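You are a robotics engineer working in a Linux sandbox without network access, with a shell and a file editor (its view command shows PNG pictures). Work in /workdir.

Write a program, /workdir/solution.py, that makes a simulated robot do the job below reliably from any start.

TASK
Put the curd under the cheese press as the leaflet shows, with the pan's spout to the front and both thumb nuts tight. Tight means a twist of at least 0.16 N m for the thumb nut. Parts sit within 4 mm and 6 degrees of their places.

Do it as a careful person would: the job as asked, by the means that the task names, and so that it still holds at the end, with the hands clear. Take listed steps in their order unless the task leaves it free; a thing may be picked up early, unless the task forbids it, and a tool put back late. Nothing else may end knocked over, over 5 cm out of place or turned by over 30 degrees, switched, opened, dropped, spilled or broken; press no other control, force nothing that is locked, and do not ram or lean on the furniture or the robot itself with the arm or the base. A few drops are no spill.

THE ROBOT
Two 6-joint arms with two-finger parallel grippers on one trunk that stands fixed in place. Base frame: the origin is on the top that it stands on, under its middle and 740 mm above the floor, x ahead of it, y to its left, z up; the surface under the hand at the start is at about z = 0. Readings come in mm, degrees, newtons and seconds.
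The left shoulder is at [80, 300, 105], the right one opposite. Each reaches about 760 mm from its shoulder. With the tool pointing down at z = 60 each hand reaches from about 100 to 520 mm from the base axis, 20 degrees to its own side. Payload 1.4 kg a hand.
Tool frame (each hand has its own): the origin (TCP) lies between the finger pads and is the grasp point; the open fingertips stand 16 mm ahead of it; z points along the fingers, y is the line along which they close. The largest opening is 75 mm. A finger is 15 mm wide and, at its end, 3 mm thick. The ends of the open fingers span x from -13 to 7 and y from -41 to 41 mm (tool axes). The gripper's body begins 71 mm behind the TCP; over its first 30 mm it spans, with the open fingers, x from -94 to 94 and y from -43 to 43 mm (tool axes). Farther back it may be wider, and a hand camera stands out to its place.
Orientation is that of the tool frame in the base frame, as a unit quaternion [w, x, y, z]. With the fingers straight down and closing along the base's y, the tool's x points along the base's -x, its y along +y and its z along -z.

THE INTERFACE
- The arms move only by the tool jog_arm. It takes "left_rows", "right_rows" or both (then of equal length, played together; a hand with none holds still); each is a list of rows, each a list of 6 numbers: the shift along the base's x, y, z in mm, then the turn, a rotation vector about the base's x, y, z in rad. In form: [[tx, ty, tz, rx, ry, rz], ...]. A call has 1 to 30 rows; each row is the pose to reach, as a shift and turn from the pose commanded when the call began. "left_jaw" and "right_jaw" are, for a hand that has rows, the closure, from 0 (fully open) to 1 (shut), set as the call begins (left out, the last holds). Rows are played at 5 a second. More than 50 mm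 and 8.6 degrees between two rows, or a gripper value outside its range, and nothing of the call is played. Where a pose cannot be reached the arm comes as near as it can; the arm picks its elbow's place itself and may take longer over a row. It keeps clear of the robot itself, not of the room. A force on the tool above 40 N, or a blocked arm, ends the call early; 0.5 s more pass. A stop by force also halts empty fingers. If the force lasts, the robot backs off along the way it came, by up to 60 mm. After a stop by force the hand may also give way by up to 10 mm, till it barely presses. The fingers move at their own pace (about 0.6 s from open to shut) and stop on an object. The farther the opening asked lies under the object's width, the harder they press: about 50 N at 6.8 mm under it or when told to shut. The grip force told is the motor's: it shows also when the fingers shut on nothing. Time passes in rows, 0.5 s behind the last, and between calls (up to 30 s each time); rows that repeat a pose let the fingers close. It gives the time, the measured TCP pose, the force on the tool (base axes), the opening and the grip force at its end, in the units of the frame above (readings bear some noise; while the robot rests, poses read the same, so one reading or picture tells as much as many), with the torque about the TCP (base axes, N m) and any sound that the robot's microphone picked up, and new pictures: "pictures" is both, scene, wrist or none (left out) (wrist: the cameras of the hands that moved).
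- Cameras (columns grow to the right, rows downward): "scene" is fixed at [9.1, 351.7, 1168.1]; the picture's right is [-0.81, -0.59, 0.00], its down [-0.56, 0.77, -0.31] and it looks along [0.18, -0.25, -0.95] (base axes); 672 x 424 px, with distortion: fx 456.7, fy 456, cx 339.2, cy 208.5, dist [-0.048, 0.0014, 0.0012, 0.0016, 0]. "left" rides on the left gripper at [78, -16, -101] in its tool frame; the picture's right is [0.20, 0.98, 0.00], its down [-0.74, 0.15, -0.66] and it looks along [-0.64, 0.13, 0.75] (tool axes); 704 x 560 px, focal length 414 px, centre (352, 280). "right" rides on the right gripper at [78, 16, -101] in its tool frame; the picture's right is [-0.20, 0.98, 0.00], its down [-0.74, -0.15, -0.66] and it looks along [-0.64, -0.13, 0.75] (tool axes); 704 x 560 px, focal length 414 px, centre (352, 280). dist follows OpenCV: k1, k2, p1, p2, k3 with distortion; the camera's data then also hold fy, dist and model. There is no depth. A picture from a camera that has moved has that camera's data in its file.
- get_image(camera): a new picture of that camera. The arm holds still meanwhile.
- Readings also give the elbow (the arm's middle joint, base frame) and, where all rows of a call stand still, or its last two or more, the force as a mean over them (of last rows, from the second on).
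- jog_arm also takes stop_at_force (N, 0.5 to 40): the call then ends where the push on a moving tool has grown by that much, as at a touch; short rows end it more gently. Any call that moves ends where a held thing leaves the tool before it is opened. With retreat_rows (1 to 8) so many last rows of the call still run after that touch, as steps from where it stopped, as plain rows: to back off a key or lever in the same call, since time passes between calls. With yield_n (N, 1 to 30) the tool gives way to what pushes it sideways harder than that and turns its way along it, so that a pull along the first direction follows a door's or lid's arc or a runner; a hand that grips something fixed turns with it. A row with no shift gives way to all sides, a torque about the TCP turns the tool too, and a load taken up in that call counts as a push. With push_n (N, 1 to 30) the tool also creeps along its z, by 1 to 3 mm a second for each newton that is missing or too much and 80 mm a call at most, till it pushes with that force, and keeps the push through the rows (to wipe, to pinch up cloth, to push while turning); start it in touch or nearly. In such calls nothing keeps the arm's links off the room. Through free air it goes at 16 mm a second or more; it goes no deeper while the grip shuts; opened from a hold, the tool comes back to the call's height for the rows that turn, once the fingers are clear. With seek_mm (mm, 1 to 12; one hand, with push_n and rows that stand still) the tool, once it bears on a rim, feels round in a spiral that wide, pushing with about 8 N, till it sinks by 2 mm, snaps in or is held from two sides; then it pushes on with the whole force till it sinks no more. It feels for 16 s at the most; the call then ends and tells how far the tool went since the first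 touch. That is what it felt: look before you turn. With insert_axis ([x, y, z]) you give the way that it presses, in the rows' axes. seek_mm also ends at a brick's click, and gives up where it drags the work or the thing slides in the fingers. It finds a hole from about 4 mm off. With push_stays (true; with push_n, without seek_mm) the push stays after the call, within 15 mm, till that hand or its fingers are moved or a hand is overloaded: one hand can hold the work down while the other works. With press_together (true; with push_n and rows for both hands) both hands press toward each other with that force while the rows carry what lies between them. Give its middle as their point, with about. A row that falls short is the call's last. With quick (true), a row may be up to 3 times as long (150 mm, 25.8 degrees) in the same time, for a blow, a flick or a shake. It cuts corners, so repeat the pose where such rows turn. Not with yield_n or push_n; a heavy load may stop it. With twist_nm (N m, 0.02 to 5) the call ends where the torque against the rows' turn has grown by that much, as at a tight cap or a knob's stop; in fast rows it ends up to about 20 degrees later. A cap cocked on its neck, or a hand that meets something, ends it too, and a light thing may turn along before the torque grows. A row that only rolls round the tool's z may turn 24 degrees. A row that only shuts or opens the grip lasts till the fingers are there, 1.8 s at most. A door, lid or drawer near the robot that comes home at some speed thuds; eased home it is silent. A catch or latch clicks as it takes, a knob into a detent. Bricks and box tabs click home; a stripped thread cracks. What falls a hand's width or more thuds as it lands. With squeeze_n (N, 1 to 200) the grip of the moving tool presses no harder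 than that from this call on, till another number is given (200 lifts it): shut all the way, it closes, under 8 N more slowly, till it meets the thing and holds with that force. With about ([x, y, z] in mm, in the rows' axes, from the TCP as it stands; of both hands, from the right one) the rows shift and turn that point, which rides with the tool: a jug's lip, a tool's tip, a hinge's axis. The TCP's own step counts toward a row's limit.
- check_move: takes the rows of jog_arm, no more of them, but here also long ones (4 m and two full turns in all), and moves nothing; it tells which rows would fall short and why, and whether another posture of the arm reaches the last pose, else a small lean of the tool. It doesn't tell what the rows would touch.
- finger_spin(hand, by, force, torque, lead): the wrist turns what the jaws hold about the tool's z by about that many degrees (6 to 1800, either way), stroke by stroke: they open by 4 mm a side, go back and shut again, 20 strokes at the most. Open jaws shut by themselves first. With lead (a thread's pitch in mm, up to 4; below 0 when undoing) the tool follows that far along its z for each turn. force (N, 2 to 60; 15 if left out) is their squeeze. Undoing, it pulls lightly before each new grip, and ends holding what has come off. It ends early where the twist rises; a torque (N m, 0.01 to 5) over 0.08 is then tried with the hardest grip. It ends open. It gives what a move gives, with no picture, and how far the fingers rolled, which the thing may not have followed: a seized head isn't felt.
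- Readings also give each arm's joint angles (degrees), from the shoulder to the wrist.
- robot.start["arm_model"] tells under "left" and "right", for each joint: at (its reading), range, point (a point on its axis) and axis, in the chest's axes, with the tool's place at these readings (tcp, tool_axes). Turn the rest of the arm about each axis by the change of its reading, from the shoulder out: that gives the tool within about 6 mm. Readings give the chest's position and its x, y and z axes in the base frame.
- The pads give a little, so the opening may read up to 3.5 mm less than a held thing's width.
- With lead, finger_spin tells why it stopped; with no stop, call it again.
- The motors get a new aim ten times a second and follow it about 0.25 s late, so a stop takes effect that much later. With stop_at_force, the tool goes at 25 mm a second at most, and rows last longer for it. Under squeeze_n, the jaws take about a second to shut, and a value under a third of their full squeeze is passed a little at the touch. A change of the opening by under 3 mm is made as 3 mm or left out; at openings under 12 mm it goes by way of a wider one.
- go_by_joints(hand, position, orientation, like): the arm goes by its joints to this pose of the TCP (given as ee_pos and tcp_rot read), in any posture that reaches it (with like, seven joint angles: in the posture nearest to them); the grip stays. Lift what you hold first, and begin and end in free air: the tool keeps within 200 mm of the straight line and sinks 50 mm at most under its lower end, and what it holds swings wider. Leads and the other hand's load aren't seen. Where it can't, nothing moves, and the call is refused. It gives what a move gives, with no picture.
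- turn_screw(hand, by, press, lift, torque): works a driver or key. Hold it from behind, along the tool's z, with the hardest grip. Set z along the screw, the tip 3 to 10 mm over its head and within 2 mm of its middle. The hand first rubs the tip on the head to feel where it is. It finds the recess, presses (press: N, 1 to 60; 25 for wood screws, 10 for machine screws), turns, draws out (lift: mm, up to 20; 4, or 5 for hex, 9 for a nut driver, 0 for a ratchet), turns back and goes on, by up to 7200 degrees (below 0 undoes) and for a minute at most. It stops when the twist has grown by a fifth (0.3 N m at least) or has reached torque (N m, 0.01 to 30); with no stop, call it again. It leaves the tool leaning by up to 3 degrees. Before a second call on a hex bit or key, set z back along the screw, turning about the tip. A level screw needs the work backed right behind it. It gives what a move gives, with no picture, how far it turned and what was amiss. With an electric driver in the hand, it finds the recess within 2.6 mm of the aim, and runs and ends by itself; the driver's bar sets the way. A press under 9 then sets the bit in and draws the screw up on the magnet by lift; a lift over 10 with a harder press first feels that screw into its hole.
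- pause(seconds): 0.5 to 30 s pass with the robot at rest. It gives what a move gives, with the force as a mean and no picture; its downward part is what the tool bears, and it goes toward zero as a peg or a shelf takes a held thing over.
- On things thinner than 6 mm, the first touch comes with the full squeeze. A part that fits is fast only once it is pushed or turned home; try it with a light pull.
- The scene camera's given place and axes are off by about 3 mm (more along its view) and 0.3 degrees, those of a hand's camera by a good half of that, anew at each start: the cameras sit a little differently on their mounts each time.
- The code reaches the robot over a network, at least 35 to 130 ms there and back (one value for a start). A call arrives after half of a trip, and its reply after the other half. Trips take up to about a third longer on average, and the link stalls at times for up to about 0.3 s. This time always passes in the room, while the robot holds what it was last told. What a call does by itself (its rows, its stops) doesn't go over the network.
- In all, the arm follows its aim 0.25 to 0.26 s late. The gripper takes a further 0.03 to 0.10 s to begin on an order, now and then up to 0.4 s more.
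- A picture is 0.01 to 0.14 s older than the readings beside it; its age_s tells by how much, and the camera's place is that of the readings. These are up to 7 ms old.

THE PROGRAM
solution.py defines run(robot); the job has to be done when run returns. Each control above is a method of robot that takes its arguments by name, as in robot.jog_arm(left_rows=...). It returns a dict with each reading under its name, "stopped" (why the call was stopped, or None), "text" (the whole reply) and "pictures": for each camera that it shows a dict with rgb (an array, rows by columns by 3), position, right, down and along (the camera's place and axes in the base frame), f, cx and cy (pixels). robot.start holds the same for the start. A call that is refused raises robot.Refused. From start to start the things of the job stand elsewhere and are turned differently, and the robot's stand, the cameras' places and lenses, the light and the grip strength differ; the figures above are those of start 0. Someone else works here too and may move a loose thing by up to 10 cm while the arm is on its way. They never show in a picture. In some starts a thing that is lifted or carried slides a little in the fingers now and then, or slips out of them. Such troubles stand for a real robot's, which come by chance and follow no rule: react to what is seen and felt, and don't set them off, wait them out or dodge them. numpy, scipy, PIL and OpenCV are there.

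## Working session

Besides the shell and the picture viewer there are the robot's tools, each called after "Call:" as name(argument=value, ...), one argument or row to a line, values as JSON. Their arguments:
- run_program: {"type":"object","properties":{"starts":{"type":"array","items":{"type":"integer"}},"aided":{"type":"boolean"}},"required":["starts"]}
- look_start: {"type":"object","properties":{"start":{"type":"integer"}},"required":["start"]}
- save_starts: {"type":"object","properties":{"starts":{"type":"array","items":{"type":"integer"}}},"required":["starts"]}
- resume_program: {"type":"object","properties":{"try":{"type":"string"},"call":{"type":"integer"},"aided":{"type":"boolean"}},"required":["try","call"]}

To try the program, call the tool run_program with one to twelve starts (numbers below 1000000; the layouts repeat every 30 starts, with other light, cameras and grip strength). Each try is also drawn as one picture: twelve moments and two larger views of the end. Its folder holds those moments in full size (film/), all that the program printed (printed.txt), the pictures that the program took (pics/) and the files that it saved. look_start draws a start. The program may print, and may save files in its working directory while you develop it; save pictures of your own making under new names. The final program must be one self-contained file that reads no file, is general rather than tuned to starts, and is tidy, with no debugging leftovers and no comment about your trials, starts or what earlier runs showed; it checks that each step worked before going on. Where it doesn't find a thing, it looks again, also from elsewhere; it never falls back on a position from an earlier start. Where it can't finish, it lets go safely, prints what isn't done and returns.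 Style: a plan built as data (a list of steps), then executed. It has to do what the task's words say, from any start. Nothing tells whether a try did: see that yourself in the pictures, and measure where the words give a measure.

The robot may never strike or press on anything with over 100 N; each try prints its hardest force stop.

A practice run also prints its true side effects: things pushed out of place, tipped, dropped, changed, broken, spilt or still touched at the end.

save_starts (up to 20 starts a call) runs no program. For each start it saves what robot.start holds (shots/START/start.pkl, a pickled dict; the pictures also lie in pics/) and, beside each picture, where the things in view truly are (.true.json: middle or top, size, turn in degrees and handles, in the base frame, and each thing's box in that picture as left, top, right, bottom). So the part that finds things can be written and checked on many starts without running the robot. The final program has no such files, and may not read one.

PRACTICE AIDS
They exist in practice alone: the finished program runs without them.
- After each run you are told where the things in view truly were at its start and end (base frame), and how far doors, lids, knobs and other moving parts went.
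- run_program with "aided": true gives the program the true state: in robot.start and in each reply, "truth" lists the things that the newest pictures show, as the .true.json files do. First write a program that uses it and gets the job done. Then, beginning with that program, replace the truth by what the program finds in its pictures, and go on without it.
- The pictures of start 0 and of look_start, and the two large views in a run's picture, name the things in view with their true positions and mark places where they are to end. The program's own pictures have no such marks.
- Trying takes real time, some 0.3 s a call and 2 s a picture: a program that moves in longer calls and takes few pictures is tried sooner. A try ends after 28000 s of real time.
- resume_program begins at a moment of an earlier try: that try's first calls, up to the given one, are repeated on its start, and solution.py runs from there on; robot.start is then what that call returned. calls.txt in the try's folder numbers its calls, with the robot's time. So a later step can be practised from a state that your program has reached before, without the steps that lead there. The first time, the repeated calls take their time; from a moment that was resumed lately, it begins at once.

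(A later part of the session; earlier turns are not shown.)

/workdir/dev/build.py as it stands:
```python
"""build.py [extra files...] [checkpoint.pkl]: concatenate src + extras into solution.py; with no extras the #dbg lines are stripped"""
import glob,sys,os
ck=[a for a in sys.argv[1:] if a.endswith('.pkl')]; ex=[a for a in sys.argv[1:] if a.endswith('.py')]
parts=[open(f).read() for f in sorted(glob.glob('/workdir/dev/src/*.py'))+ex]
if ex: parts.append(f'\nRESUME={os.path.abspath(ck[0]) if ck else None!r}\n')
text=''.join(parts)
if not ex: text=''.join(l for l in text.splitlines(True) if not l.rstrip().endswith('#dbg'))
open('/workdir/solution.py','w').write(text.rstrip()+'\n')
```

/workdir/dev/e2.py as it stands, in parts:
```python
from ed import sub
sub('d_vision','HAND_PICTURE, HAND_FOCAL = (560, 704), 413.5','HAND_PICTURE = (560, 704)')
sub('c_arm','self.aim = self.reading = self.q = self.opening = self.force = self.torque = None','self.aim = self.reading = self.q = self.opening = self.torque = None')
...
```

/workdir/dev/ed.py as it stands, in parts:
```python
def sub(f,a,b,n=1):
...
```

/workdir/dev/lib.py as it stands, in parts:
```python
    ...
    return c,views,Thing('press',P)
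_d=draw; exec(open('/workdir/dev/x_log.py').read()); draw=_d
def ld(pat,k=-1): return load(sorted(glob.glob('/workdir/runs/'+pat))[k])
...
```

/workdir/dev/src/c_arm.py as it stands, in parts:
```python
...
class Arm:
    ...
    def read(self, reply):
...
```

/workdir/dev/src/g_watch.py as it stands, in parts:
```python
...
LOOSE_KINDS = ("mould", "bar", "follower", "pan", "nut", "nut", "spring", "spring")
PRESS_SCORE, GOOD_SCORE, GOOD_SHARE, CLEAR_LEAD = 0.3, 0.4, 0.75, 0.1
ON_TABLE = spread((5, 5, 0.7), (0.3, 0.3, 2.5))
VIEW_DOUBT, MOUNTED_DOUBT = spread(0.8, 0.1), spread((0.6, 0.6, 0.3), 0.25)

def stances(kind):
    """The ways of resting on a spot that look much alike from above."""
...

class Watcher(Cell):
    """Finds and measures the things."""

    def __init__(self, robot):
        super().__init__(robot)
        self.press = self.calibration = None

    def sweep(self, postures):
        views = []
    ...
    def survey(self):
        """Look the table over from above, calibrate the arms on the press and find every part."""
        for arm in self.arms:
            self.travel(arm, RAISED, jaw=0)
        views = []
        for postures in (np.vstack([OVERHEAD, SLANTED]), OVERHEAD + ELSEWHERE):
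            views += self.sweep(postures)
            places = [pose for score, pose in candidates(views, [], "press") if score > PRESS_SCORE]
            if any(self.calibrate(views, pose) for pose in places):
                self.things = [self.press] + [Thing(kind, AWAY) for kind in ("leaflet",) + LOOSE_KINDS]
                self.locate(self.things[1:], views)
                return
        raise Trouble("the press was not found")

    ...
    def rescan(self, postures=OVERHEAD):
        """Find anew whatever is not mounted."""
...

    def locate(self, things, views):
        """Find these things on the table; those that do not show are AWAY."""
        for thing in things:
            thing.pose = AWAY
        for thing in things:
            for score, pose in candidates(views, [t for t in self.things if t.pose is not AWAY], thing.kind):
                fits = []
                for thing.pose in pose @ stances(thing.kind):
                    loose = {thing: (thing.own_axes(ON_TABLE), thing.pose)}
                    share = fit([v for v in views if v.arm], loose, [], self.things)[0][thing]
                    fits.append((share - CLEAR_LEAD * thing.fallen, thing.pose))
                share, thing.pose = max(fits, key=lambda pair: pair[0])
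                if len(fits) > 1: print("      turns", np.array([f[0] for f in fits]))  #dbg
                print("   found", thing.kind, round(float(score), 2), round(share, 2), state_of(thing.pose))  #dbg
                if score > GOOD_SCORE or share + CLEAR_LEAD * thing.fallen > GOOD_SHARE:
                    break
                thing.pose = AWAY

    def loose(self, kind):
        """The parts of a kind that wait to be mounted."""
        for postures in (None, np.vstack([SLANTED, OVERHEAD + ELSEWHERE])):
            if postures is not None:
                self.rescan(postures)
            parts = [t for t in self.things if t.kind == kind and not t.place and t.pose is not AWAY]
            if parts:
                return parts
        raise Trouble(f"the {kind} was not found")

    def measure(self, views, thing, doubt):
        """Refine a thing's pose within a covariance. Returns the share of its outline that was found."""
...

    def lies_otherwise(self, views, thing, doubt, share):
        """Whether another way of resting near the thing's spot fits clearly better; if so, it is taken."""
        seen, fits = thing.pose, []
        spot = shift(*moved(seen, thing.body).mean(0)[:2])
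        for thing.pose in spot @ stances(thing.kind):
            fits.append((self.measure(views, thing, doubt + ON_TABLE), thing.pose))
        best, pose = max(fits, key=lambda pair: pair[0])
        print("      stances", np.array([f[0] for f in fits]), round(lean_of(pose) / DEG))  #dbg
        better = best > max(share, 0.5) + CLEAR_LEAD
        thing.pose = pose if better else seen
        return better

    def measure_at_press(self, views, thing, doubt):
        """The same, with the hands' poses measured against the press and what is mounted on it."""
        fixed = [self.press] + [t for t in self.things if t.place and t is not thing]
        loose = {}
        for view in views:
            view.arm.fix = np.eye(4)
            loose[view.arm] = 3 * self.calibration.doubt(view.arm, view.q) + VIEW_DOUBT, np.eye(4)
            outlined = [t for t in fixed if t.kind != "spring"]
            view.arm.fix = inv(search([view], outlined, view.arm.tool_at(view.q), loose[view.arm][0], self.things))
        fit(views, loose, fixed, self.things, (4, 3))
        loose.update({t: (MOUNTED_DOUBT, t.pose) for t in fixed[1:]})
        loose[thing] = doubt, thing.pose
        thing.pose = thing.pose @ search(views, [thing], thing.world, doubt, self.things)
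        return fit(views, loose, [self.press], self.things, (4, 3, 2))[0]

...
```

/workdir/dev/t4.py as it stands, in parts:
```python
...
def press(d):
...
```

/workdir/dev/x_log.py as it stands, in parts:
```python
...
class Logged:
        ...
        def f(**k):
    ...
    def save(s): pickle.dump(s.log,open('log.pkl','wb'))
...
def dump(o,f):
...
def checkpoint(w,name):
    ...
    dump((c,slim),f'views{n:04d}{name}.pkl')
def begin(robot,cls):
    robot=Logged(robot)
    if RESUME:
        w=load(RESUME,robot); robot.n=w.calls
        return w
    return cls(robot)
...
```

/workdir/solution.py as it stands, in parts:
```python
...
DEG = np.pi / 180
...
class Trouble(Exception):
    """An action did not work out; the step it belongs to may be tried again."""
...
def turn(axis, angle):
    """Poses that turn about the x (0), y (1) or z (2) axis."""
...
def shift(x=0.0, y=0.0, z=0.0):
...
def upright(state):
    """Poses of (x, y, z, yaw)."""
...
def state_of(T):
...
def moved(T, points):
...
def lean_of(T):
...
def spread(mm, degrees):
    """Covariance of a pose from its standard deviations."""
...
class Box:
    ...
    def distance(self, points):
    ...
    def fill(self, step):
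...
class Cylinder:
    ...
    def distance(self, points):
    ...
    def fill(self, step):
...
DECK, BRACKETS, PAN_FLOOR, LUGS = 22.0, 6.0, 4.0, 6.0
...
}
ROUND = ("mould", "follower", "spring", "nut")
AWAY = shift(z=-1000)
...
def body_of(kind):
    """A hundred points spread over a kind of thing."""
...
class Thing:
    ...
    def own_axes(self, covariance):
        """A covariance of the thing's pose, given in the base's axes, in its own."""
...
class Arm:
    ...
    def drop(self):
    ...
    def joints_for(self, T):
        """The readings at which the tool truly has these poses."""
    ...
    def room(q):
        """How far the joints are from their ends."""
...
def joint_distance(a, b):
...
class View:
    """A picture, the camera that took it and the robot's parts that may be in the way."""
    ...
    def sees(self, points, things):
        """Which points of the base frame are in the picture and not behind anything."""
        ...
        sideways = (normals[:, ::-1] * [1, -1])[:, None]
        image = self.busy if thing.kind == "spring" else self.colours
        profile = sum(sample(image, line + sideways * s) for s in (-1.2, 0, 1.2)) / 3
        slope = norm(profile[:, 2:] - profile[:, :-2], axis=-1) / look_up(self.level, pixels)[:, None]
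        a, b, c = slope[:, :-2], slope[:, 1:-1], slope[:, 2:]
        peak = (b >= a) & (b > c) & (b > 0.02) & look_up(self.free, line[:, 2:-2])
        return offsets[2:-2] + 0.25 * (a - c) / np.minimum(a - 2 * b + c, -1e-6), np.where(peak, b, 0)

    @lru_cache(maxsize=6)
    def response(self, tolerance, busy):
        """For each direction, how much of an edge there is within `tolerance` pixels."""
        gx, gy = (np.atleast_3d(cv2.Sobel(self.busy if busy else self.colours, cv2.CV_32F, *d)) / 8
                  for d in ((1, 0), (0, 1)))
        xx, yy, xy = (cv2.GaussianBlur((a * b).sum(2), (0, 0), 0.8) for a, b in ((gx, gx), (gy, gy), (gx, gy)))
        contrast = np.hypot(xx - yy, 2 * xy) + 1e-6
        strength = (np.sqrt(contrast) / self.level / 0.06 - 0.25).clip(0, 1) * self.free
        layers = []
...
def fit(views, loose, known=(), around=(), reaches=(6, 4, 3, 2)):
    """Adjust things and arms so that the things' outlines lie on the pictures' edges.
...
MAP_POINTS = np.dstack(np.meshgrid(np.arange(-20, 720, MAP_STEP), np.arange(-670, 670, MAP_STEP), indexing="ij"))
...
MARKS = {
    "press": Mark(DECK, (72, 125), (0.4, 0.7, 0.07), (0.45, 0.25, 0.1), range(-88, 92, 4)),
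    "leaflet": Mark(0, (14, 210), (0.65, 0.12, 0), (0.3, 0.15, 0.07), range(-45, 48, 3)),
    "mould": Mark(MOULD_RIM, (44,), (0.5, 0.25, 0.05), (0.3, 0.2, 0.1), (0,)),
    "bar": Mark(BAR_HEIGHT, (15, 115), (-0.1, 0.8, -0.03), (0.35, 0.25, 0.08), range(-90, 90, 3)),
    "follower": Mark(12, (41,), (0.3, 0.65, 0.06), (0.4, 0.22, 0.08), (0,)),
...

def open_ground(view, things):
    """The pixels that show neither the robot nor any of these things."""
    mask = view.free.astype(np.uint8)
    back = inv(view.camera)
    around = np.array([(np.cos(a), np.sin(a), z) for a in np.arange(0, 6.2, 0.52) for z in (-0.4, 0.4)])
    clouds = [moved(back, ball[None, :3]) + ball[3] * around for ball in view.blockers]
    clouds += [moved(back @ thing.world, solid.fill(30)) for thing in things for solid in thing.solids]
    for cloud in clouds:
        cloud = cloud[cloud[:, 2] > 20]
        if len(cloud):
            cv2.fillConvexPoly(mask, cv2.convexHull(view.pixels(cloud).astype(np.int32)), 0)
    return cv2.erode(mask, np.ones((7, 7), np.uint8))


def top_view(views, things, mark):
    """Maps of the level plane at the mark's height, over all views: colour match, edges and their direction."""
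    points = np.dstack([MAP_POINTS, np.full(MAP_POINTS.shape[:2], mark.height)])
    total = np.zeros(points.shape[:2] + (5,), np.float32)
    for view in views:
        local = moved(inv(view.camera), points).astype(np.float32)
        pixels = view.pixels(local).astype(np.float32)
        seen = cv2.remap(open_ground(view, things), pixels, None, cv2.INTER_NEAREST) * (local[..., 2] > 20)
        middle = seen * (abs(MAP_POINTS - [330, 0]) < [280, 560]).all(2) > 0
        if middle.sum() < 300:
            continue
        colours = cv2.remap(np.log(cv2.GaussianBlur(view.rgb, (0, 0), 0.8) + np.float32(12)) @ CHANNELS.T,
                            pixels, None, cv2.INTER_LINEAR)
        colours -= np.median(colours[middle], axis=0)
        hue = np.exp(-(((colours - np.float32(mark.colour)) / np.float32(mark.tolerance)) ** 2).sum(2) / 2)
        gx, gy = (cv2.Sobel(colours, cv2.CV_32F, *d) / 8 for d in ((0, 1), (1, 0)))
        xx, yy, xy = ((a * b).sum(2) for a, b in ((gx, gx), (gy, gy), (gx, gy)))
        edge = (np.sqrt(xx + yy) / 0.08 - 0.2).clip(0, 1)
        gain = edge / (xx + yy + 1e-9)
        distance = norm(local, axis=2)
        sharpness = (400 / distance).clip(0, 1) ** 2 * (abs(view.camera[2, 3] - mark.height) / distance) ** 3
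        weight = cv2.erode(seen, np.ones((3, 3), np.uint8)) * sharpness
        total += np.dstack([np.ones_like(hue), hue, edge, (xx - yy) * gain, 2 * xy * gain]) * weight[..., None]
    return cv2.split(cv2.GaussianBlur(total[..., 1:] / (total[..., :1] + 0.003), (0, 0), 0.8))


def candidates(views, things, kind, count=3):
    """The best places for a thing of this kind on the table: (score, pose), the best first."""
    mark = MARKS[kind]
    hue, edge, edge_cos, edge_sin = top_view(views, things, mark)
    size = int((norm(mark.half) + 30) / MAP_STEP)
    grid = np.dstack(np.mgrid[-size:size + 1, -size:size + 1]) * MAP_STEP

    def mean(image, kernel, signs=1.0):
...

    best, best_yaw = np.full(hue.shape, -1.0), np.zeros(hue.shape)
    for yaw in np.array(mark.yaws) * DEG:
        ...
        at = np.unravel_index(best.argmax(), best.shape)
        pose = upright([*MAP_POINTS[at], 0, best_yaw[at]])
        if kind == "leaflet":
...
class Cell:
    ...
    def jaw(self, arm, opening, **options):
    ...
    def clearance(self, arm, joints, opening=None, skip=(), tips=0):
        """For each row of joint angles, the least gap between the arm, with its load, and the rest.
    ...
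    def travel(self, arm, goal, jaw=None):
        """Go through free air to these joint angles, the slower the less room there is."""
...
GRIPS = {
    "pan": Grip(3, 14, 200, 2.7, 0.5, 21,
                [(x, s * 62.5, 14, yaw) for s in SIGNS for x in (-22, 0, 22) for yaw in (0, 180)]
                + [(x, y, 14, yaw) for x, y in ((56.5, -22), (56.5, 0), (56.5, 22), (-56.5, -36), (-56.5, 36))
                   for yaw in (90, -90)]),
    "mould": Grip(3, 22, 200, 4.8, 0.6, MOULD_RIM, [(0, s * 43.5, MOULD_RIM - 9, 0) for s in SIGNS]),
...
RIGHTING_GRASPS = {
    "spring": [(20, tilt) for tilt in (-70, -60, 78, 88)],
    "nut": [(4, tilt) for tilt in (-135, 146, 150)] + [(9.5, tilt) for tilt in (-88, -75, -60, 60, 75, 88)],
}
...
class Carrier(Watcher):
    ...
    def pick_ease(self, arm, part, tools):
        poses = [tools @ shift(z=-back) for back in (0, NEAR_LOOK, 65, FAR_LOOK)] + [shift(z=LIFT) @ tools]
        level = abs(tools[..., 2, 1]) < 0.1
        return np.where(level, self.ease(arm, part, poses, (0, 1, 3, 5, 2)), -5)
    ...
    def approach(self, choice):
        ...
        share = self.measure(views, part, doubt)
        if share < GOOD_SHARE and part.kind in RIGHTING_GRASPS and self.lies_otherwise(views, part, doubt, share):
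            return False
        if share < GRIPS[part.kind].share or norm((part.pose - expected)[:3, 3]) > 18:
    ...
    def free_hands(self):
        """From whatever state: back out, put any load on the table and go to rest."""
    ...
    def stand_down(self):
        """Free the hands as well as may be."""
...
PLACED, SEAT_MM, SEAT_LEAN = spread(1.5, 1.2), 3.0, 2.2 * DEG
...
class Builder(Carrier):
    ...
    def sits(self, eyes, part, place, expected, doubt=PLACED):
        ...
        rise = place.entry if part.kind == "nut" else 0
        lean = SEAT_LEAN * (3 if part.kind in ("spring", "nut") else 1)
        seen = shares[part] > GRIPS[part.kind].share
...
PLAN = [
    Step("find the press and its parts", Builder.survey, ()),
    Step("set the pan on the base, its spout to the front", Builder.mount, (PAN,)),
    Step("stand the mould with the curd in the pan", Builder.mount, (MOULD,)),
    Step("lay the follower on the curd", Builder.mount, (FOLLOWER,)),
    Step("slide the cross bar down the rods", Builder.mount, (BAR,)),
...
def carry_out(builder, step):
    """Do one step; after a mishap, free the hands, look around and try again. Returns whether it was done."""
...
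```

Call:
run_program(
  starts=[1031,1032,1023,1024,1025,1026],
)

```text
start 1031: the program ran to its end; ended at 1239 s after 531 calls; force stops 0; side effects: none; picture: runs/040_start1031/film.png
truly, at the start (base frame, mm): whey pan middle [302.0, 228.0, 10.0], turned 109.0 degrees; curd mould middle [437.0, -228.0, 41.0], turned -154.0 degrees; wooden follower middle [275.0, -341.0, 32.0], turned 148.0 degrees; cross bar middle [508.0, 300.0, 10.0], turned 50.0 degrees; coil spring middle [192.0, -510.0, 15.0], turned 78.0 degrees; coil spring middle [389.0, -350.0, 15.0], turned 45.0 degrees; thumb nut middle [148.0, 226.0, 7.0], turned -7.0 degrees; thumb nut middle [302.0, 411.0, 7.0], turned 104.0 degrees; leaflet middle [640.0, -135.0, 133.0], turned -91.0 degrees
truly, at the end (base frame, mm): whey pan middle [283.0, -21.0, 32.0], turned -90.0 degrees; curd mould middle [295.0, -20.0, 67.0], turned -111.0 degrees; wooden follower middle [295.0, -21.0, 113.0], turned -167.0 degrees; cross bar middle [296.0, -21.0, 141.0], turned -90.0 degrees; coil spring middle [294.0, -116.0, 166.0], turned -179.0 degrees; coil spring middle [295.0, 74.0, 166.0], turned 135.0 degrees; thumb nut middle [295.0, 75.0, 189.0], turned 34.0 degrees; thumb nut middle [295.0, -115.0, 189.0], turned 44.0 degrees; leaflet middle [640.0, -135.0, 133.0], turned -91.0 degrees
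The curd is under the press and both thumb nuts are tight.

start 1032: the program ran to its end; ended at 1241 s after 534 calls; force stops 0; side effects: none; picture: runs/040_start1032/film.png
truly, at the start (base frame, mm): whey pan middle [217.0, 214.0, 10.0], turned 10.0 degrees; curd mould middle [464.0, 5.0, 41.0], turned 108.0 degrees; wooden follower middle [430.0, -386.0, 32.0], turned 115.0 degrees; cross bar middle [472.0, 342.0, 10.0], turned 111.0 degrees; coil spring middle [445.0, -261.0, 15.0], turned 27.0 degrees; coil spring middle [153.0, -383.0, 15.0], turned 1.0 degrees; thumb nut middle [218.0, 372.0, 7.0], turned 105.0 degrees; thumb nut middle [383.0, 403.0, 7.0], turned 93.0 degrees; leaflet middle [660.0, -39.0, 133.0], turned -89.0 degrees
truly, at the end (base frame, mm): whey pan middle [283.0, -20.0, 32.0], turned -90.0 degrees; curd mould middle [295.0, -20.0, 67.0], turned 34.0 degrees; wooden follower middle [294.0, -20.0, 113.0], turned 145.0 degrees; cross bar middle [295.0, -21.0, 141.0], turned 90.0 degrees; coil spring middle [295.0, -115.0, 166.0], turned 88.0 degrees; coil spring middle [295.0, 74.0, 166.0], turned -134.0 degrees; thumb nut middle [295.0, 75.0, 189.0], turned 57.0 degrees; thumb nut middle [295.0, -115.0, 189.0], turned 68.0 degrees
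The curd is under the press and both thumb nuts are tight.

start 1023: the program ran to its end; ended at 681 s after 313 calls; force stops 0; side effects: none; picture: runs/040_start1023/film.png
truly, at the start (base frame, mm): whey pan middle [253.0, 329.0, 10.0], turned -100.0 degrees; curd mould middle [239.0, -318.0, 41.0], turned -176.0 degrees; wooden follower middle [507.0, -274.0, 32.0], turned -11.0 degrees; cross bar middle [440.0, 175.0, 10.0], turned -69.0 degrees; coil spring middle [401.0, -5.0, 15.0], turned 36.0 degrees; coil spring middle [132.0, -31.0, 15.0], turned -33.0 degrees; thumb nut middle [155.0, 480.0, 7.0], turned 72.0 degrees; leaflet middle [636.0, 117.0, 133.0], turned -82.0 degrees
truly, at the end (base frame, mm): whey pan middle [322.0, 334.0, 19.0], turned -99.0 degrees; curd mould middle [239.0, -318.0, 41.0], turned -176.0 degrees; wooden follower middle [507.0, -274.0, 32.0], turned -11.0 degrees; cross bar middle [440.0, 175.0, 10.0], turned -69.0 degrees; coil spring middle [401.0, -5.0, 15.0], turned 36.0 degrees; coil spring middle [132.0, -31.0, 15.0], turned -33.0 degrees; thumb nut middle [301.0, 443.0, 7.0], turned 149.0 degrees
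Trouble while trying to set the pan on the base, its spout to the front: the pan has slipped out of the fingers.
Trouble while trying to set the pan on the base, its spout to the front: the pan is not where it was.
Trouble while trying to set the pan on the base, its spout to the front: the pan is not where it was.
Trouble while trying to set the pan on the base, its spout to the front: the pan is not where it was.
Trouble while trying to set the pan on the base, its spout to the front: the pan is not where it was.
Trouble while trying to set the pan on the base, its spout to the front: the pan is not where it was.
Trouble while trying to set the pan on the base, its spout to the front: the pan is not where it was.
Trouble while trying to set the pan on the base, its spout to the front: the pan is not where it was.
Not done: set the pan on the base, its spout to the front; stand the mould with the curd in the pan; lay the follower on the curd; slide the cross bar down the rods; put the right spring on; put the left spring on; start the right thumb nut; start the left thumb nut; tighten the right thumb nut; tighten the left thumb nut; make sure that the right thumb nut is still tight.

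start 1024: the program ran to its end; ended at 1312 s after 551 calls; force stops 0; side effects: none; picture: runs/040_start1024/film.png
truly, at the start (base frame, mm): whey pan middle [240.0, 330.0, 10.0], turned -121.0 degrees; curd mould middle [218.0, -179.0, 41.0], turned 84.0 degrees; wooden follower middle [497.0, -308.0, 32.0], turned -139.0 degrees; cross bar middle [452.0, 353.0, 10.0], turned -87.0 degrees; coil spring middle [392.0, -85.0, 15.0], turned 28.0 degrees; coil spring middle [356.0, 54.0, 15.0], turned 96.0 degrees; thumb nut middle [132.0, 489.0, 7.0], turned 117.0 degrees; thumb nut middle [256.0, 503.0, 7.0], turned 110.0 degrees; leaflet middle [596.0, 22.0, 133.0], turned -92.0 degrees
truly, at the end (base frame, mm): whey pan middle [232.0, 80.0, 32.0], turned -90.0 degrees; curd mould middle [244.0, 79.0, 67.0], turned 69.0 degrees; wooden follower middle [245.0, 80.0, 113.0], turned -108.0 degrees; cross bar middle [245.0, 80.0, 141.0], turned 90.0 degrees; coil spring middle [245.0, -15.0, 166.0], turned 72.0 degrees; thumb nut middle [245.0, 175.0, 189.0], turned 43.0 degrees; thumb nut middle [245.0, -15.0, 189.0], turned 62.0 degrees
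Trouble while trying to put the left spring on: the spring has slid in the fingers.
The curd is under the press and both thumb nuts are tight.

start 1025: the program ran to its end; ended at 1455 s after 654 calls; force stops 0; side effects: none; picture: runs/040_start1025/film.png
truly, at the start (base frame, mm): whey pan middle [247.0, 109.0, 10.0], turned 172.0 degrees; curd mould middle [314.0, -378.0, 41.0], turned 115.0 degrees; wooden follower middle [458.0, -354.0, 32.0], turned 98.0 degrees; cross bar middle [291.0, 376.0, 10.0], turned -164.0 degrees; coil spring middle [259.0, -269.0, 15.0], turned 35.0 degrees; coil spring middle [203.0, -372.0, 15.0], turned -9.0 degrees; thumb nut middle [381.0, 250.0, 7.0], turned 111.0 degrees; thumb nut middle [325.0, 237.0, 7.0], turned 73.0 degrees; leaflet middle [538.0, -59.0, 133.0], turned -91.0 degrees
truly, at the end (base frame, mm): whey pan middle [283.0, -121.0, 32.0], turned -90.0 degrees; curd mould middle [295.0, -121.0, 67.0], turned 172.0 degrees; wooden follower middle [295.0, -120.0, 113.0], turned 173.0 degrees; cross bar middle [295.0, -120.0, 141.0], turned 90.0 degrees; coil spring middle [295.0, -26.0, 166.0], turned 76.0 degrees; coil spring middle [294.0, -215.0, 166.0], turned 74.0 degrees; thumb nut middle [295.0, -25.0, 189.0], turned 124.0 degrees; thumb nut middle [295.0, -215.0, 189.0], turned 89.0 degrees; leaflet middle [538.0, -59.0, 133.0], turned -91.0 degrees
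Trouble while trying to put the left spring on: the spring is not where it was.
The curd is under the press and both thumb nuts are tight.

start 1026: the program ran to its end; ended at 1344 s after 601 calls; force stops 0; side effects: none; picture: runs/040_start1026/film.png
truly, at the start (base frame, mm): whey pan middle [353.0, 225.0, 10.0], turned 9.0 degrees; curd mould middle [434.0, -288.0, 41.0], turned -105.0 degrees; wooden follower middle [213.0, -244.0, 32.0], turned -39.0 degrees; cross bar middle [489.0, 145.0, 10.0], turned 81.0 degrees; coil spring middle [173.0, -57.0, 15.0], turned -180.0 degrees; coil spring middle [317.0, -327.0, 15.0], turned -124.0 degrees; thumb nut middle [139.0, 234.0, 7.0], turned 90.0 degrees; leaflet middle [649.0, -7.0, 133.0], turned -90.0 degrees
truly, at the end (base frame, mm): whey pan middle [281.0, -19.0, 32.0], turned -90.0 degrees; curd mould middle [294.0, -19.0, 67.0], turned -27.0 degrees; wooden follower middle [295.0, -19.0, 113.0], turned -39.0 degrees; cross bar middle [294.0, -20.0, 141.0], turned 90.0 degrees; coil spring middle [295.0, -115.0, 166.0], turned -178.0 degrees; coil spring middle [295.0, 74.0, 166.0], turned -48.0 degrees; thumb nut middle [295.0, 75.0, 189.0], turned 120.0 degrees; thumb nut middle [295.0, -115.0, 189.0], turned 74.0 degrees
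Trouble while trying to put the left spring on: the spring is not where it was.
The curd is under the press and both thumb nuts are tight.
```

View /workdir/runs/040_start1023/film.png

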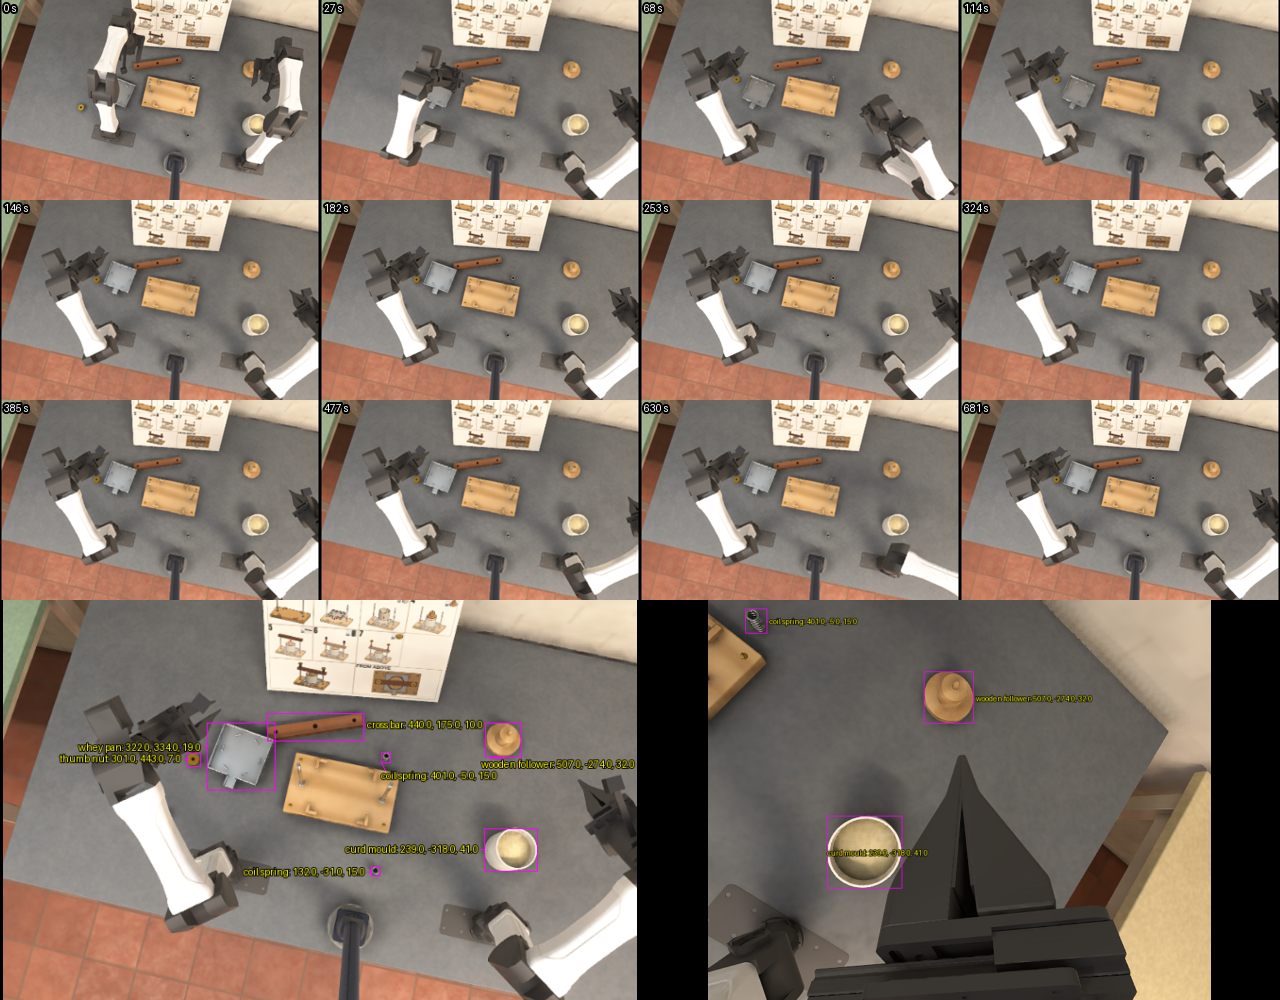

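```bash
cd /workdir/runs/040_start1023; ls . film; ls pics/*.png | xargs -n1 basename | tr '\n' ' '; sed -n 40,100p calls.txt | cut -c1-220
```

```text
.:
calls.txt
film
film.png
pics
printed.txt
solution.py

film:
00_0s.png
01_27s.png
02_68s.png
03_114s.png
04_146s.png
05_182s.png
06_253s.png
07_324s.png
08_385s.png
09_477s.png
10_630s.png
11_681s.png
000_left.png 000_right.png 000_scene.png 008_left.png 011_left.png 013_left.png 015_left.png 018_left.png 020_left.png 023_left.png 025_left.png 031_right.png 034_right.png 036_right.png 038_right.png 041_right.png 043_right.png 046_right.png 048_right.png 053_scene.png 059_left.png 062_left.png 067_left.png 070_left.png 077_left.png 079_left.png 082_left.png 084_left.png 086_left.png 088_left.png 092_right.png 094_right.png 096_right.png 099_right.png 101_right.png 103_right.png 105_scene.png 110_left.png 115_left.png 117_left.png 120_left.png 122_left.png 124_left.png 126_left.png 130_right.png 132_right.png 134_right.png 136_right.png 138_right.png 140_right.png 143_scene.png 148_left.png 153_left.png 155_left.png 157_left.png 159_left.png 161_left.png 163_left.png 167_right.png 169_right.png 171_right.png 173_right.png 175_right.png 177_right.png 180_scene.png 185_left.png 188_left.png 195_left.png 197_left.png 199_left.png 201_left.png 203_left.png 205_left.png 209_right.png 211_right.png 213_right.png 215_right.png 217_right.png 219_right.png 221_scene.png 226_left.png 229_left.png 233_left.png 240_left.png 242_left.png 244_left.png 246_left.png 248_left.png 250_left.png 253_right.png 255_right.png 258_right.png 260_right.png 262_right.png 264_right.png 266_scene.png 271_left.png 274_left.png 280_left.png 282_left.png 284_left.png 286_left.png 289_left.png 291_left.png 294_right.png 296_right.png 298_right.png 300_right.png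 302_right.png 304_right.png 306_scene.png 310_left.png 313_left.png 320_left.png 322_left.png 324_left.png 326_left.png 328_left.png 330_left.png 334_right.png 336_right.png 338_right.png 340_right.png 342_right.png 344_right.png 346_scene.png 350_left.png 40 83.8 s jog_arm
41 83.8 s get_image
42 113.9 s check_move
43 118.5 s jog_arm
44 123.1 s jog_arm
45 123.1 s get_image
46 123.5 s check_move
47 125.7 s jog_arm
48 125.7 s get_image
49 127.8 s jog_arm
50 128.7 s jog_arm
51 129.7 s jog_arm
52 129.8 s get_image
53 131.7 s jog_arm
54 133.8 s jog_arm
55 133.9 s get_image
56 136.6 s jog_arm
57 141.2 s jog_arm
58 145.7 s jog_arm
59 149.1 s jog_arm
60 149.1 s get_image
61 151.3 s jog_arm
62 151.3 s get_image
63 153.5 s jog_arm
64 153.6 s get_image
65 155.8 s jog_arm
66 155.8 s get_image
67 158.0 s jog_arm
68 158.0 s get_image
69 160.2 s jog_arm
70 160.2 s get_image
71 163.6 s jog_arm
72 167.0 s jog_arm
73 167.0 s get_image
74 169.2 s jog_arm
75 169.3 s get_image
76 171.4 s jog_arm
77 171.5 s get_image
78 173.7 s jog_arm
79 173.7 s get_image
80 175.9 s jog_arm
81 175.9 s get_image
82 178.1 s jog_arm
83 178.2 s get_image
84 181.5 s jog_arm
85 181.6 s get_image
86 199.3 s check_move
87 203.7 s jog_arm
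88 208.0 s jog_arm
89 208.1 s get_image
90 212.7 s jog_arm
91 217.1 s jog_arm
92 220.4 s jog_arm
93 220.5 s get_image
94 222.7 s jog_arm
95 222.7 s get_image
96 224.9 s jog_arm
97 224.9 s get_image
98 227.1 s jog_arm
99 227.1 s get_image
100 229.3 s jog_arm
```

```bash
cd /workdir/dev; cat mm.py; P=../runs/040_start1023/pics; python - <<'EOF'
import cv2,numpy as np
P='/workdir/runs/040_start1023/pics/'
ims=[cv2.imread(P+n+'_left.png')[::-1,::-1] for n in ('059','062','067','070','110','148','185','188','233')]
ims=[cv2.resize(i,None,fx=.65,fy=.65,interpolation=cv2.INTER_AREA) for i in ims]
cv2.imwrite('v.png',np.vstack([np.hstack(ims[k:k+3]) for k in (0,3,6)]))
EOF
```

```text
import cv2,sys,numpy as np
ims=[cv2.imread('/workdir/runs/'+f) for f in sys.argv[1:]]
ims=[cv2.resize(i,None,fx=.6,fy=.6,interpolation=cv2.INTER_AREA) for i in ims]
W=max(i.shape[1] for i in ims); ims=[np.pad(i,((0,0),(0,W-i.shape[1]),(0,0))) for i in ims]
if len(ims)%2: ims.append(0*ims[0])
cv2.imwrite('/workdir/dev/v.png',np.vstack([np.hstack(ims[k:k+2]) for k in range(0,len(ims),2)]))
```

View /workdir/dev/v.png

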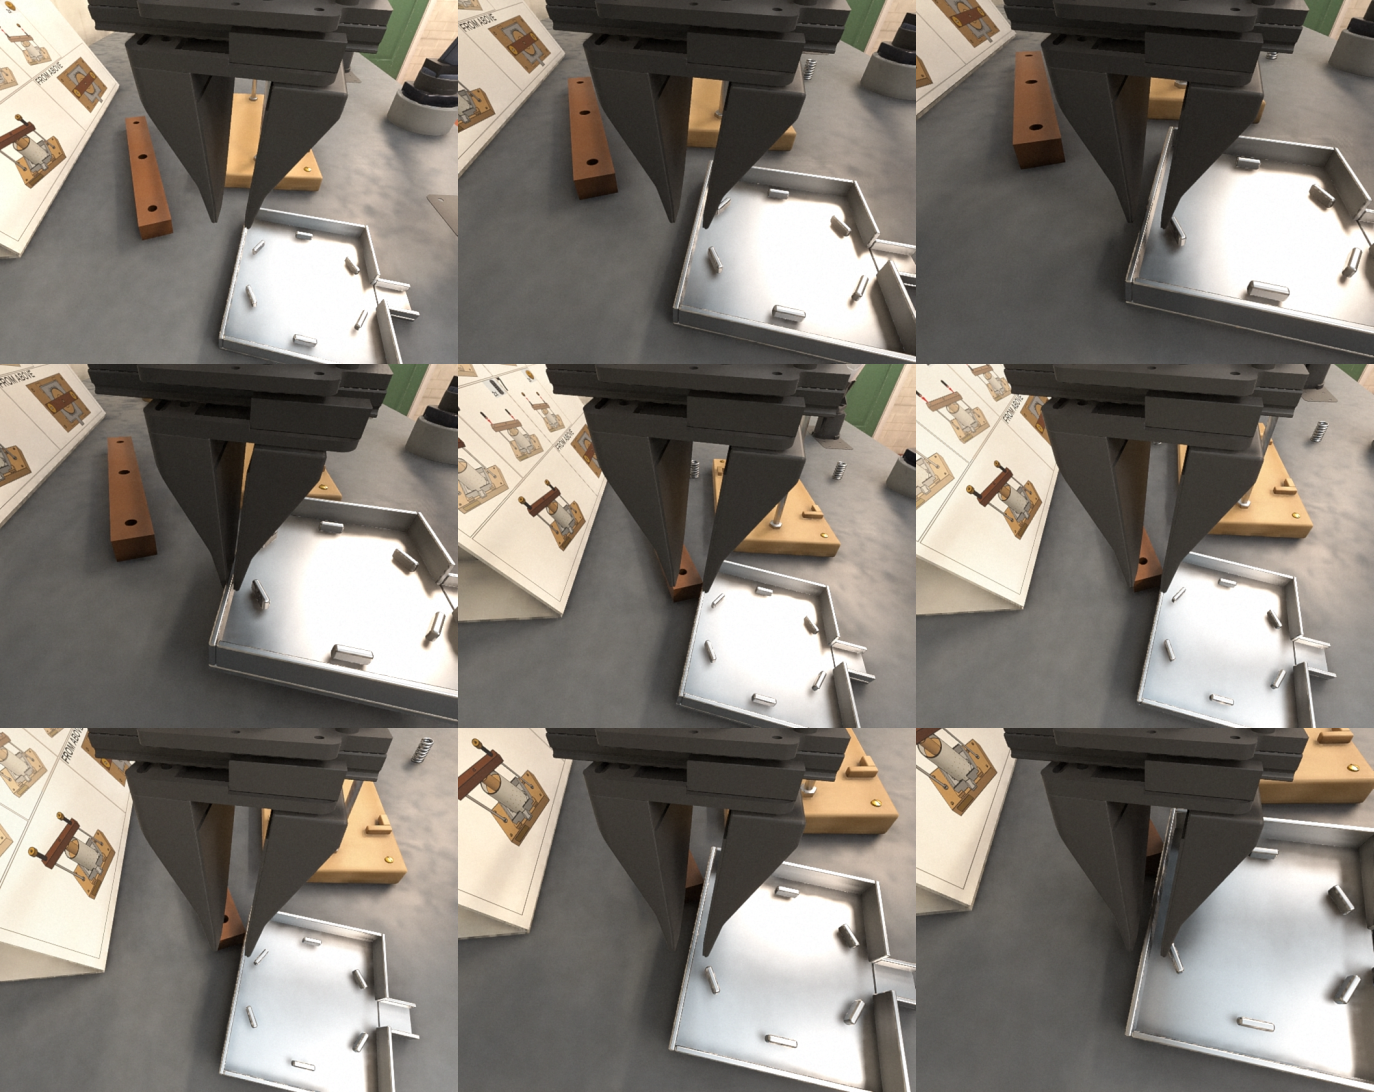

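```bash
cd /workdir/runs; for d in 0[23]*_start*; do [ -f $d/printed.txt ] && python - "$d" <<'EOF'
import sys,re
d=sys.argv[1]; L=open(d+'/printed.txt').read().split('\n')
for i,l in enumerate(L):
    if 'LOST' in l:
        pick=[x for x in L[:i] if x.startswith('   pick')]
        if not pick: continue
        p=pick[-1].split(); kind=p[1]
        at=re.findall(r'\[([^\]]*)\]',pick[-1])[-1].split()[:2]
        lost=re.findall(r'\[([^\]]*)\]',l)[0].split()[:3]
        found=[re.findall(r'\[([^\]]*)\]',x)[0].split()[:3]+x.split()[2:4] for x in L[i:i+22] if x.startswith('   found '+kind)]
        r=lambda v:[round(float(a),1) if abs(float(a))<1.5 else round(float(a)) for a in v]
        print(d,kind,'from',r(at),'noticed',r(lost),'found',[r(f) for f in found[:2]])
EOF
done
```

```text
033_start49 pan from [290, 120] noticed [297, 122, 37] found [[290, 119, -0.7, 0.7, 0.8]]
033_start49 mould from [74, -525] noticed [182, -538, 72] found [[241, -466, -0.2, 0.8, 0.7]]
033_start49 follower from [410, -334] noticed [412, -275, 92] found [[435, -328, -0.1, 0.9, 0.7]]
033_start50 bar from [499, 28] noticed [422, -2, 145] found [[456, 5, -0.4, 0.8, 1.0]]
036_start43 spring from [180, -477] noticed [312, -379, 106] found [[256, -404, -0.0, 0.7, 0.9], [363, -294, 8, 0.3, 0.8]]
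036_start43 spring from [256, -404] noticed [350, -176, 177] found [[363, -294, 8, 0.3, 0.8]]
036_start49 follower from [409, -334] noticed [416, -335, 35] found [[404, -334, 0.7, 0.9, 0.7]]
036_start49 spring from [258, -510] noticed [297, -214, 219] found [[420, -143, 0.0, 0.6, 0.9], [201, -538, -0.0, 0.6, 0.8]]
036_start49 nut from [270, 250] noticed [270, 254, 32] found [[274, 251, -0.2, 0.9, 0.9], [375, 284, -0.1, 0.9, 0.9]]
036_start54 pan from [253, 306] noticed [345, 307, 62] found [[311, 318, -0.2, 0.7, 0.9]]
036_start54 spring from [468, -228] noticed [339, -43, 211] found [[422, -353, -0.0, 0.7, 1.0], [519, -212, -0.0, 0.7, 1.0]]
036_start54 nut from [393, 455] noticed [392, 454, 32] found [[163, 463, -0.2, 0.9, 1.0], [400, 408, 0.0, 0.8, 0.8]]
036_start56 pan from [247, 323] noticed [244, 321, 31] found [[246, 322, -0.9, 0.7, 0.8]]
036_start56 follower from [376, -281] noticed [416, -99, 136] found [[416, -109, 0.5, 0.9, 0.8]]
038_start58 nut from [422, 234] noticed [445, 195, 79] found [[419, 237, 0.1, 0.9, 0.9], [404, 290, 0.1, 0.9, 0.9]]
038_start60 follower from [469, -290] noticed [469, -291, 30] found [[465, -289, 0.3, 0.9, 0.9]]
```

```bash
cd /workdir/dev; cp -r src src_c9a; cp ../solution.py final_040.py; cat > e3.py <<'EOF'
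from ed import sub
sub('d_vision','@lru_cache(maxsize=6)','@lru_cache(maxsize=12)')
sub('e_find','''def open_ground(view, things):
    """The pixels that show neither the robot nor any of these things."""''','''def open_ground(view, shapes):
    """The pixels that show neither the robot nor any of these shapes, each given by points."""''')
sub('e_find','''    clouds += [moved(back @ thing.world, solid.fill(30)) for thing in things for solid in thing.solids]
    for cloud in clouds:
''','''    for cloud in clouds + [moved(back, shape) for shape in shapes]:
''')
sub('e_find','def top_view(views, things, mark):','def top_view(views, shapes, mark):')
sub('e_find','cv2.remap(open_ground(view, things)','cv2.remap(open_ground(view, shapes)')
sub('e_find','''def candidates(views, things, kind, count=3):
    """The best places for a thing of this kind on the table: (score, pose), the best first."""
    mark = MARKS[kind]
    hue, edge, edge_cos, edge_sin = top_view(views, things, mark)''','''def candidates(views, kind, shapes=(), level=0.0, count=3):
    """The best places at a level for a thing of this kind, known shapes aside: (score, pose), the best first."""
    mark = MARKS[kind]._replace(height=MARKS[kind].height + level)
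    hue, edge, edge_cos, edge_sin = top_view(views, shapes, mark)''')
sub('e_find','pose = upright([*MAP_POINTS[at], 0, best_yaw[at]])','pose = upright([*MAP_POINTS[at], level, best_yaw[at]])')
sub('g_watch','candidates(views, [], "press")','candidates(views, "press")')
sub('g_watch','''VIEW_DOUBT, MOUNTED_DOUBT''','''PROPPED = spread(6, (7, 7, 4))
VIEW_DOUBT, MOUNTED_DOUBT''')
sub('g_watch','''class Watcher(Cell):''','''def leanings(kind):
    """The ways of resting on something low, or half on it."""
    if kind in SMALL:
        return shift(z=4) @ stances(kind)
    headings = turn(2, np.arange(0, 360, 60) * DEG)
    poses = (headings @ turn(1, 18 * DEG) @ inv(headings) @ stances(kind)[:, None]).reshape(-1, 4, 4)
    points = moved(poses, body_of(kind))
    poses = shift(*-points.mean(1)[:, :2].T, -points[..., 2].min(1)) @ poses
    return np.vstack([shift(z=7) @ stances(kind), shift(z=20) @ stances(kind), poses])


class Watcher(Cell):''')
sub('b_parts','''ROUND = ("mould", "follower", "spring", "nut")''','''ROUND, SMALL = ("mould", "follower", "spring", "nut"), ("spring", "nut")''')
s=open('src/g_watch.py').read()
a=s.index('    def locate(self'); b=s.index('    def loose(self')
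s=s[:a]+'''    def shapes(self, level):
        """The known solids as points; for a search on the press, without its own low ones."""
        shapes = [(thing is self.press or thing.place, moved(thing.world, solid.fill(30)))
                  for thing in self.things if thing.pose is not AWAY for solid in thing.solids]
        return [points for fixed, points in shapes if not fixed or points[:, 2].max() > 1.5 * level]

    def locate(self, things, views):
        """Find these things on the table or else on the press; those that do not show are AWAY."""
        for thing in things:
            thing.pose = AWAY
        slim(self, views)  #dbg
        for level in (0, DECK):
            for thing in things:
                if thing.pose is AWAY:
                    self.seek(thing, views, level)

    def seek(self, thing, views, level):
        close = [view for view in views if view.arm]
        for score, pose in candidates(views, thing.kind, self.shapes(level), level):
            fits = []
            for thing.pose in pose @ stances(thing.kind):
                share = self.outlined(close, thing, ON_TABLE)
                fits.append((share - CLEAR_LEAD * thing.fallen, share, thing.pose))
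            _, share, thing.pose = max(fits, key=lambda entry: entry[0])
            print("   found", thing.kind, level, round(float(score), 2), round(share, 2), state_of(thing.pose), round(lean_of(thing.pose) / DEG))  #dbg
            if share < GOOD_SHARE and thing.kind != "leaflet":
                best = sorted(close, key=lambda view: -self.sight_of(view, thing))[:4]
                if self.lies_otherwise(best, thing, VIEW_DOUBT, self.outlined(best, thing, ON_TABLE)):
                    share = self.outlined(close, thing, PROPPED)
                    print("   leans", thing.kind, round(share, 2), state_of(thing.pose), round(lean_of(thing.pose) / DEG))  #dbg
            if share > GOOD_SHARE or score > GOOD_SCORE and (share > SOME_SHARE or not level):
                return
        thing.pose = AWAY

    def sight_of(self, view, thing):
        """How well a picture shows a thing: the more of it and the nearer, the better."""
        seen = view.sees(moved(thing.world, thing.body), [t for t in self.things if t is not thing])
        return seen.mean() / norm((view.camera - thing.world)[:3, 3])

    def outlined(self, views, thing, doubt):
        """Fit a thing's outline to the edges next to it. Returns the share that found one."""
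        return fit(views, {thing: (thing.own_axes(doubt), thing.pose)}, [], self.things)[0][thing]

'''+s[b:]
a=s.index('    def lies_otherwise(self'); b=s.index('    def measure_at_press(self')
s=s[:a]+'''    def lies_otherwise(self, views, thing, doubt, share):
        """Whether another way of resting near the thing's spot fits clearly better; if so, it is taken."""
        seen = kept = thing.pose
        points = moved(seen, thing.body)
        level = DECK * (points[:, 2].min() > DECK / 2)
        spot = upright([*points.mean(0)[:2], level, state_of(seen)[3]])
        ways = [(stances(thing.kind), ON_TABLE), (leanings(thing.kind), PROPPED)]
        for poses, leeway in ways[:2 if level or thing.kind not in SMALL else 1]:
            fits = []
            for thing.pose in spot @ poses:
                fits.append((self.measure(views, thing, doubt + leeway), thing.pose))
            best, pose = max(fits, key=lambda pair: pair[0])
            print("      stances", round(share, 2), np.sort([f[0] for f in fits])[::-1][:6], state_of(pose), round(lean_of(pose) / DEG))  #dbg
            if best > max(share, 0.5) + CLEAR_LEAD:
                share, kept = best, pose
        thing.pose = kept
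        return kept is not seen

'''+s[b:]
open('src/g_watch.py','w').write(s)
sub('g_watch','PRESS_SCORE, GOOD_SCORE, GOOD_SHARE, CLEAR_LEAD = 0.3, 0.4, 0.75, 0.1','PRESS_SCORE, GOOD_SCORE = 0.3, 0.4\nGOOD_SHARE, SOME_SHARE, CLEAR_LEAD = 0.75, 0.6, 0.1')
sub('h_work','level = abs(tools[..., 2, 1]) < 0.1','level = (abs(tools[..., 2, 1]) < 0.14) | (not part.fallen)')
sub('h_work','''        if share < GOOD_SHARE and part.kind in RIGHTING_GRASPS and self.lies_otherwise(views, part, doubt, share):
''','''        unsure = share < (GOOD_SHARE if part.kind in SMALL else SOME_SHARE)
        if unsure and self.lies_otherwise(views, part, doubt, share):
''')
sub('i_build','''lean = SEAT_LEAN * (3 if part.kind in ("spring", "nut") else 1)''','''lean = SEAT_LEAN * (3 if part.kind in SMALL else 1)''')
sub('x_log.py','def begin(robot,cls):','''def slim(c,views):
    if not isinstance(c.robot,Logged): return
    out=[]
    for v in views:
        u=View.__new__(View); u.__dict__={k:x for k,x in v.__dict__.items() if k not in('colours','level','busy')}; out.append(u)
    dump((c,out),f'sweep{c.robot.n:04d}.pkl')
def begin(robot,cls):''')
EOF
PYTHONPATH=. python e3.py
cat > x_drop.py <<'EOF'

class Saboteur(Builder):
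    def present(self, arm, seat, mouth):
        part=arm.load; key=sum(bool(t.place) for t in self.things)
        if key in self.todo:
            self.todo.remove(key); R=self.luck
            others=[t for t in self.things[2:] if t is not part and not t.place and t.pose is not AWAY]
            for n in range(300):
                on_press = part.kind in SMALL or not others or (R.random()<PRESS_ODDS)
                r={'pan':60,'mould':40,'follower':38,'bar':40,'spring':0,'nut':0}[part.kind]
                if on_press:
                    xy=moved(self.press.pose,np.array([[*(R.uniform(-1,1,2)*[68+r,121+r]),0]]))[0,:2]; name='press'
                    if part.kind=='mould' and self.press.distance(np.array([[*xy,20.]]))[0]<3: continue
                else:
                    t=others[R.integers(len(others))]; xy=moved(t.pose,t.body)[R.integers(100),:2]+R.uniform(-1,1,2)*r*.8; name=t.kind
                yaws=R.permutation(np.arange(0,360,15))*DEG; goal=None
                for z in range(30,TOP[part.kind],10):
                    poses=shift(*xy,z)@turn(2,yaws); J=arm.joints_for(poses@inv(part.pose)); ok=arm.room(J)>6*DEG
                    if ok.any():
                        ok[ok]=self.clearance(arm,J[ok],GRIPS[part.kind].opening)>16
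                    if ok.any(): goal=J[ok][np.argmin(joint_distance(J[ok],arm.q))]; break
                if goal is None: continue
                try: self.travel(arm,goal)
                except Trouble as e:
                    if arm.load: continue
                    raise
                print('DROP',part.kind,'on',name,state_of(part.world),'rel',(inv(self.press.pose)@part.world)[:2,3],self.robot.n)
                arm.drop(); part.pose=AWAY; self.jaw(arm,arm.spread_to,squeeze_n=200); self.jaw(arm,arm.spread_to)
                checkpoint(self,f'dropped_step{key+1}')
                raise Trouble('dropped on purpose')
        return super().present(arm,seat,mouth)
TOP=dict(pan=100,mould=60,follower=110,bar=120,spring=130,nut=130)
PRESS_ODDS=0.45
TODO=[0,1,2,3,4,6]
LAST=8
def run(robot):
    w=begin(robot,Saboteur); first=int(RESUME.split('step')[-1][:-4]) if RESUME else 0
    if not RESUME:
        w.todo=list(TODO); w.luck=np.random.default_rng(int(robot.start['pictures']['scene']['rgb'].sum()))
    try:
        if RESUME and 'dropped' in RESUME: w.free_hands(); w.rescan()
        for step in PLAN[first:LAST+1]:
            if not carry_out(w,step):
                w.stand_down(); print('NOT DONE',step.text); return
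        print('ALL DONE',w.robot.t,w.robot.n,round(time.process_time()))
    finally:
        w.robot.save(); print(' '*2600)
ATTEMPTS=4
EOF
python build.py x_log.py x_run.py; cat rep.sh
```

```text
#!/bin/bash
for d in /workdir/runs/$1*; do echo "== $d"; grep -aE "^(Trouble|NOT|ALL|Trace|[A-Za-z.]*Error)|LOST|relay|OOR" $d/printed.txt | cut -c1-170 | uniq -c | cut -c6-; done
```

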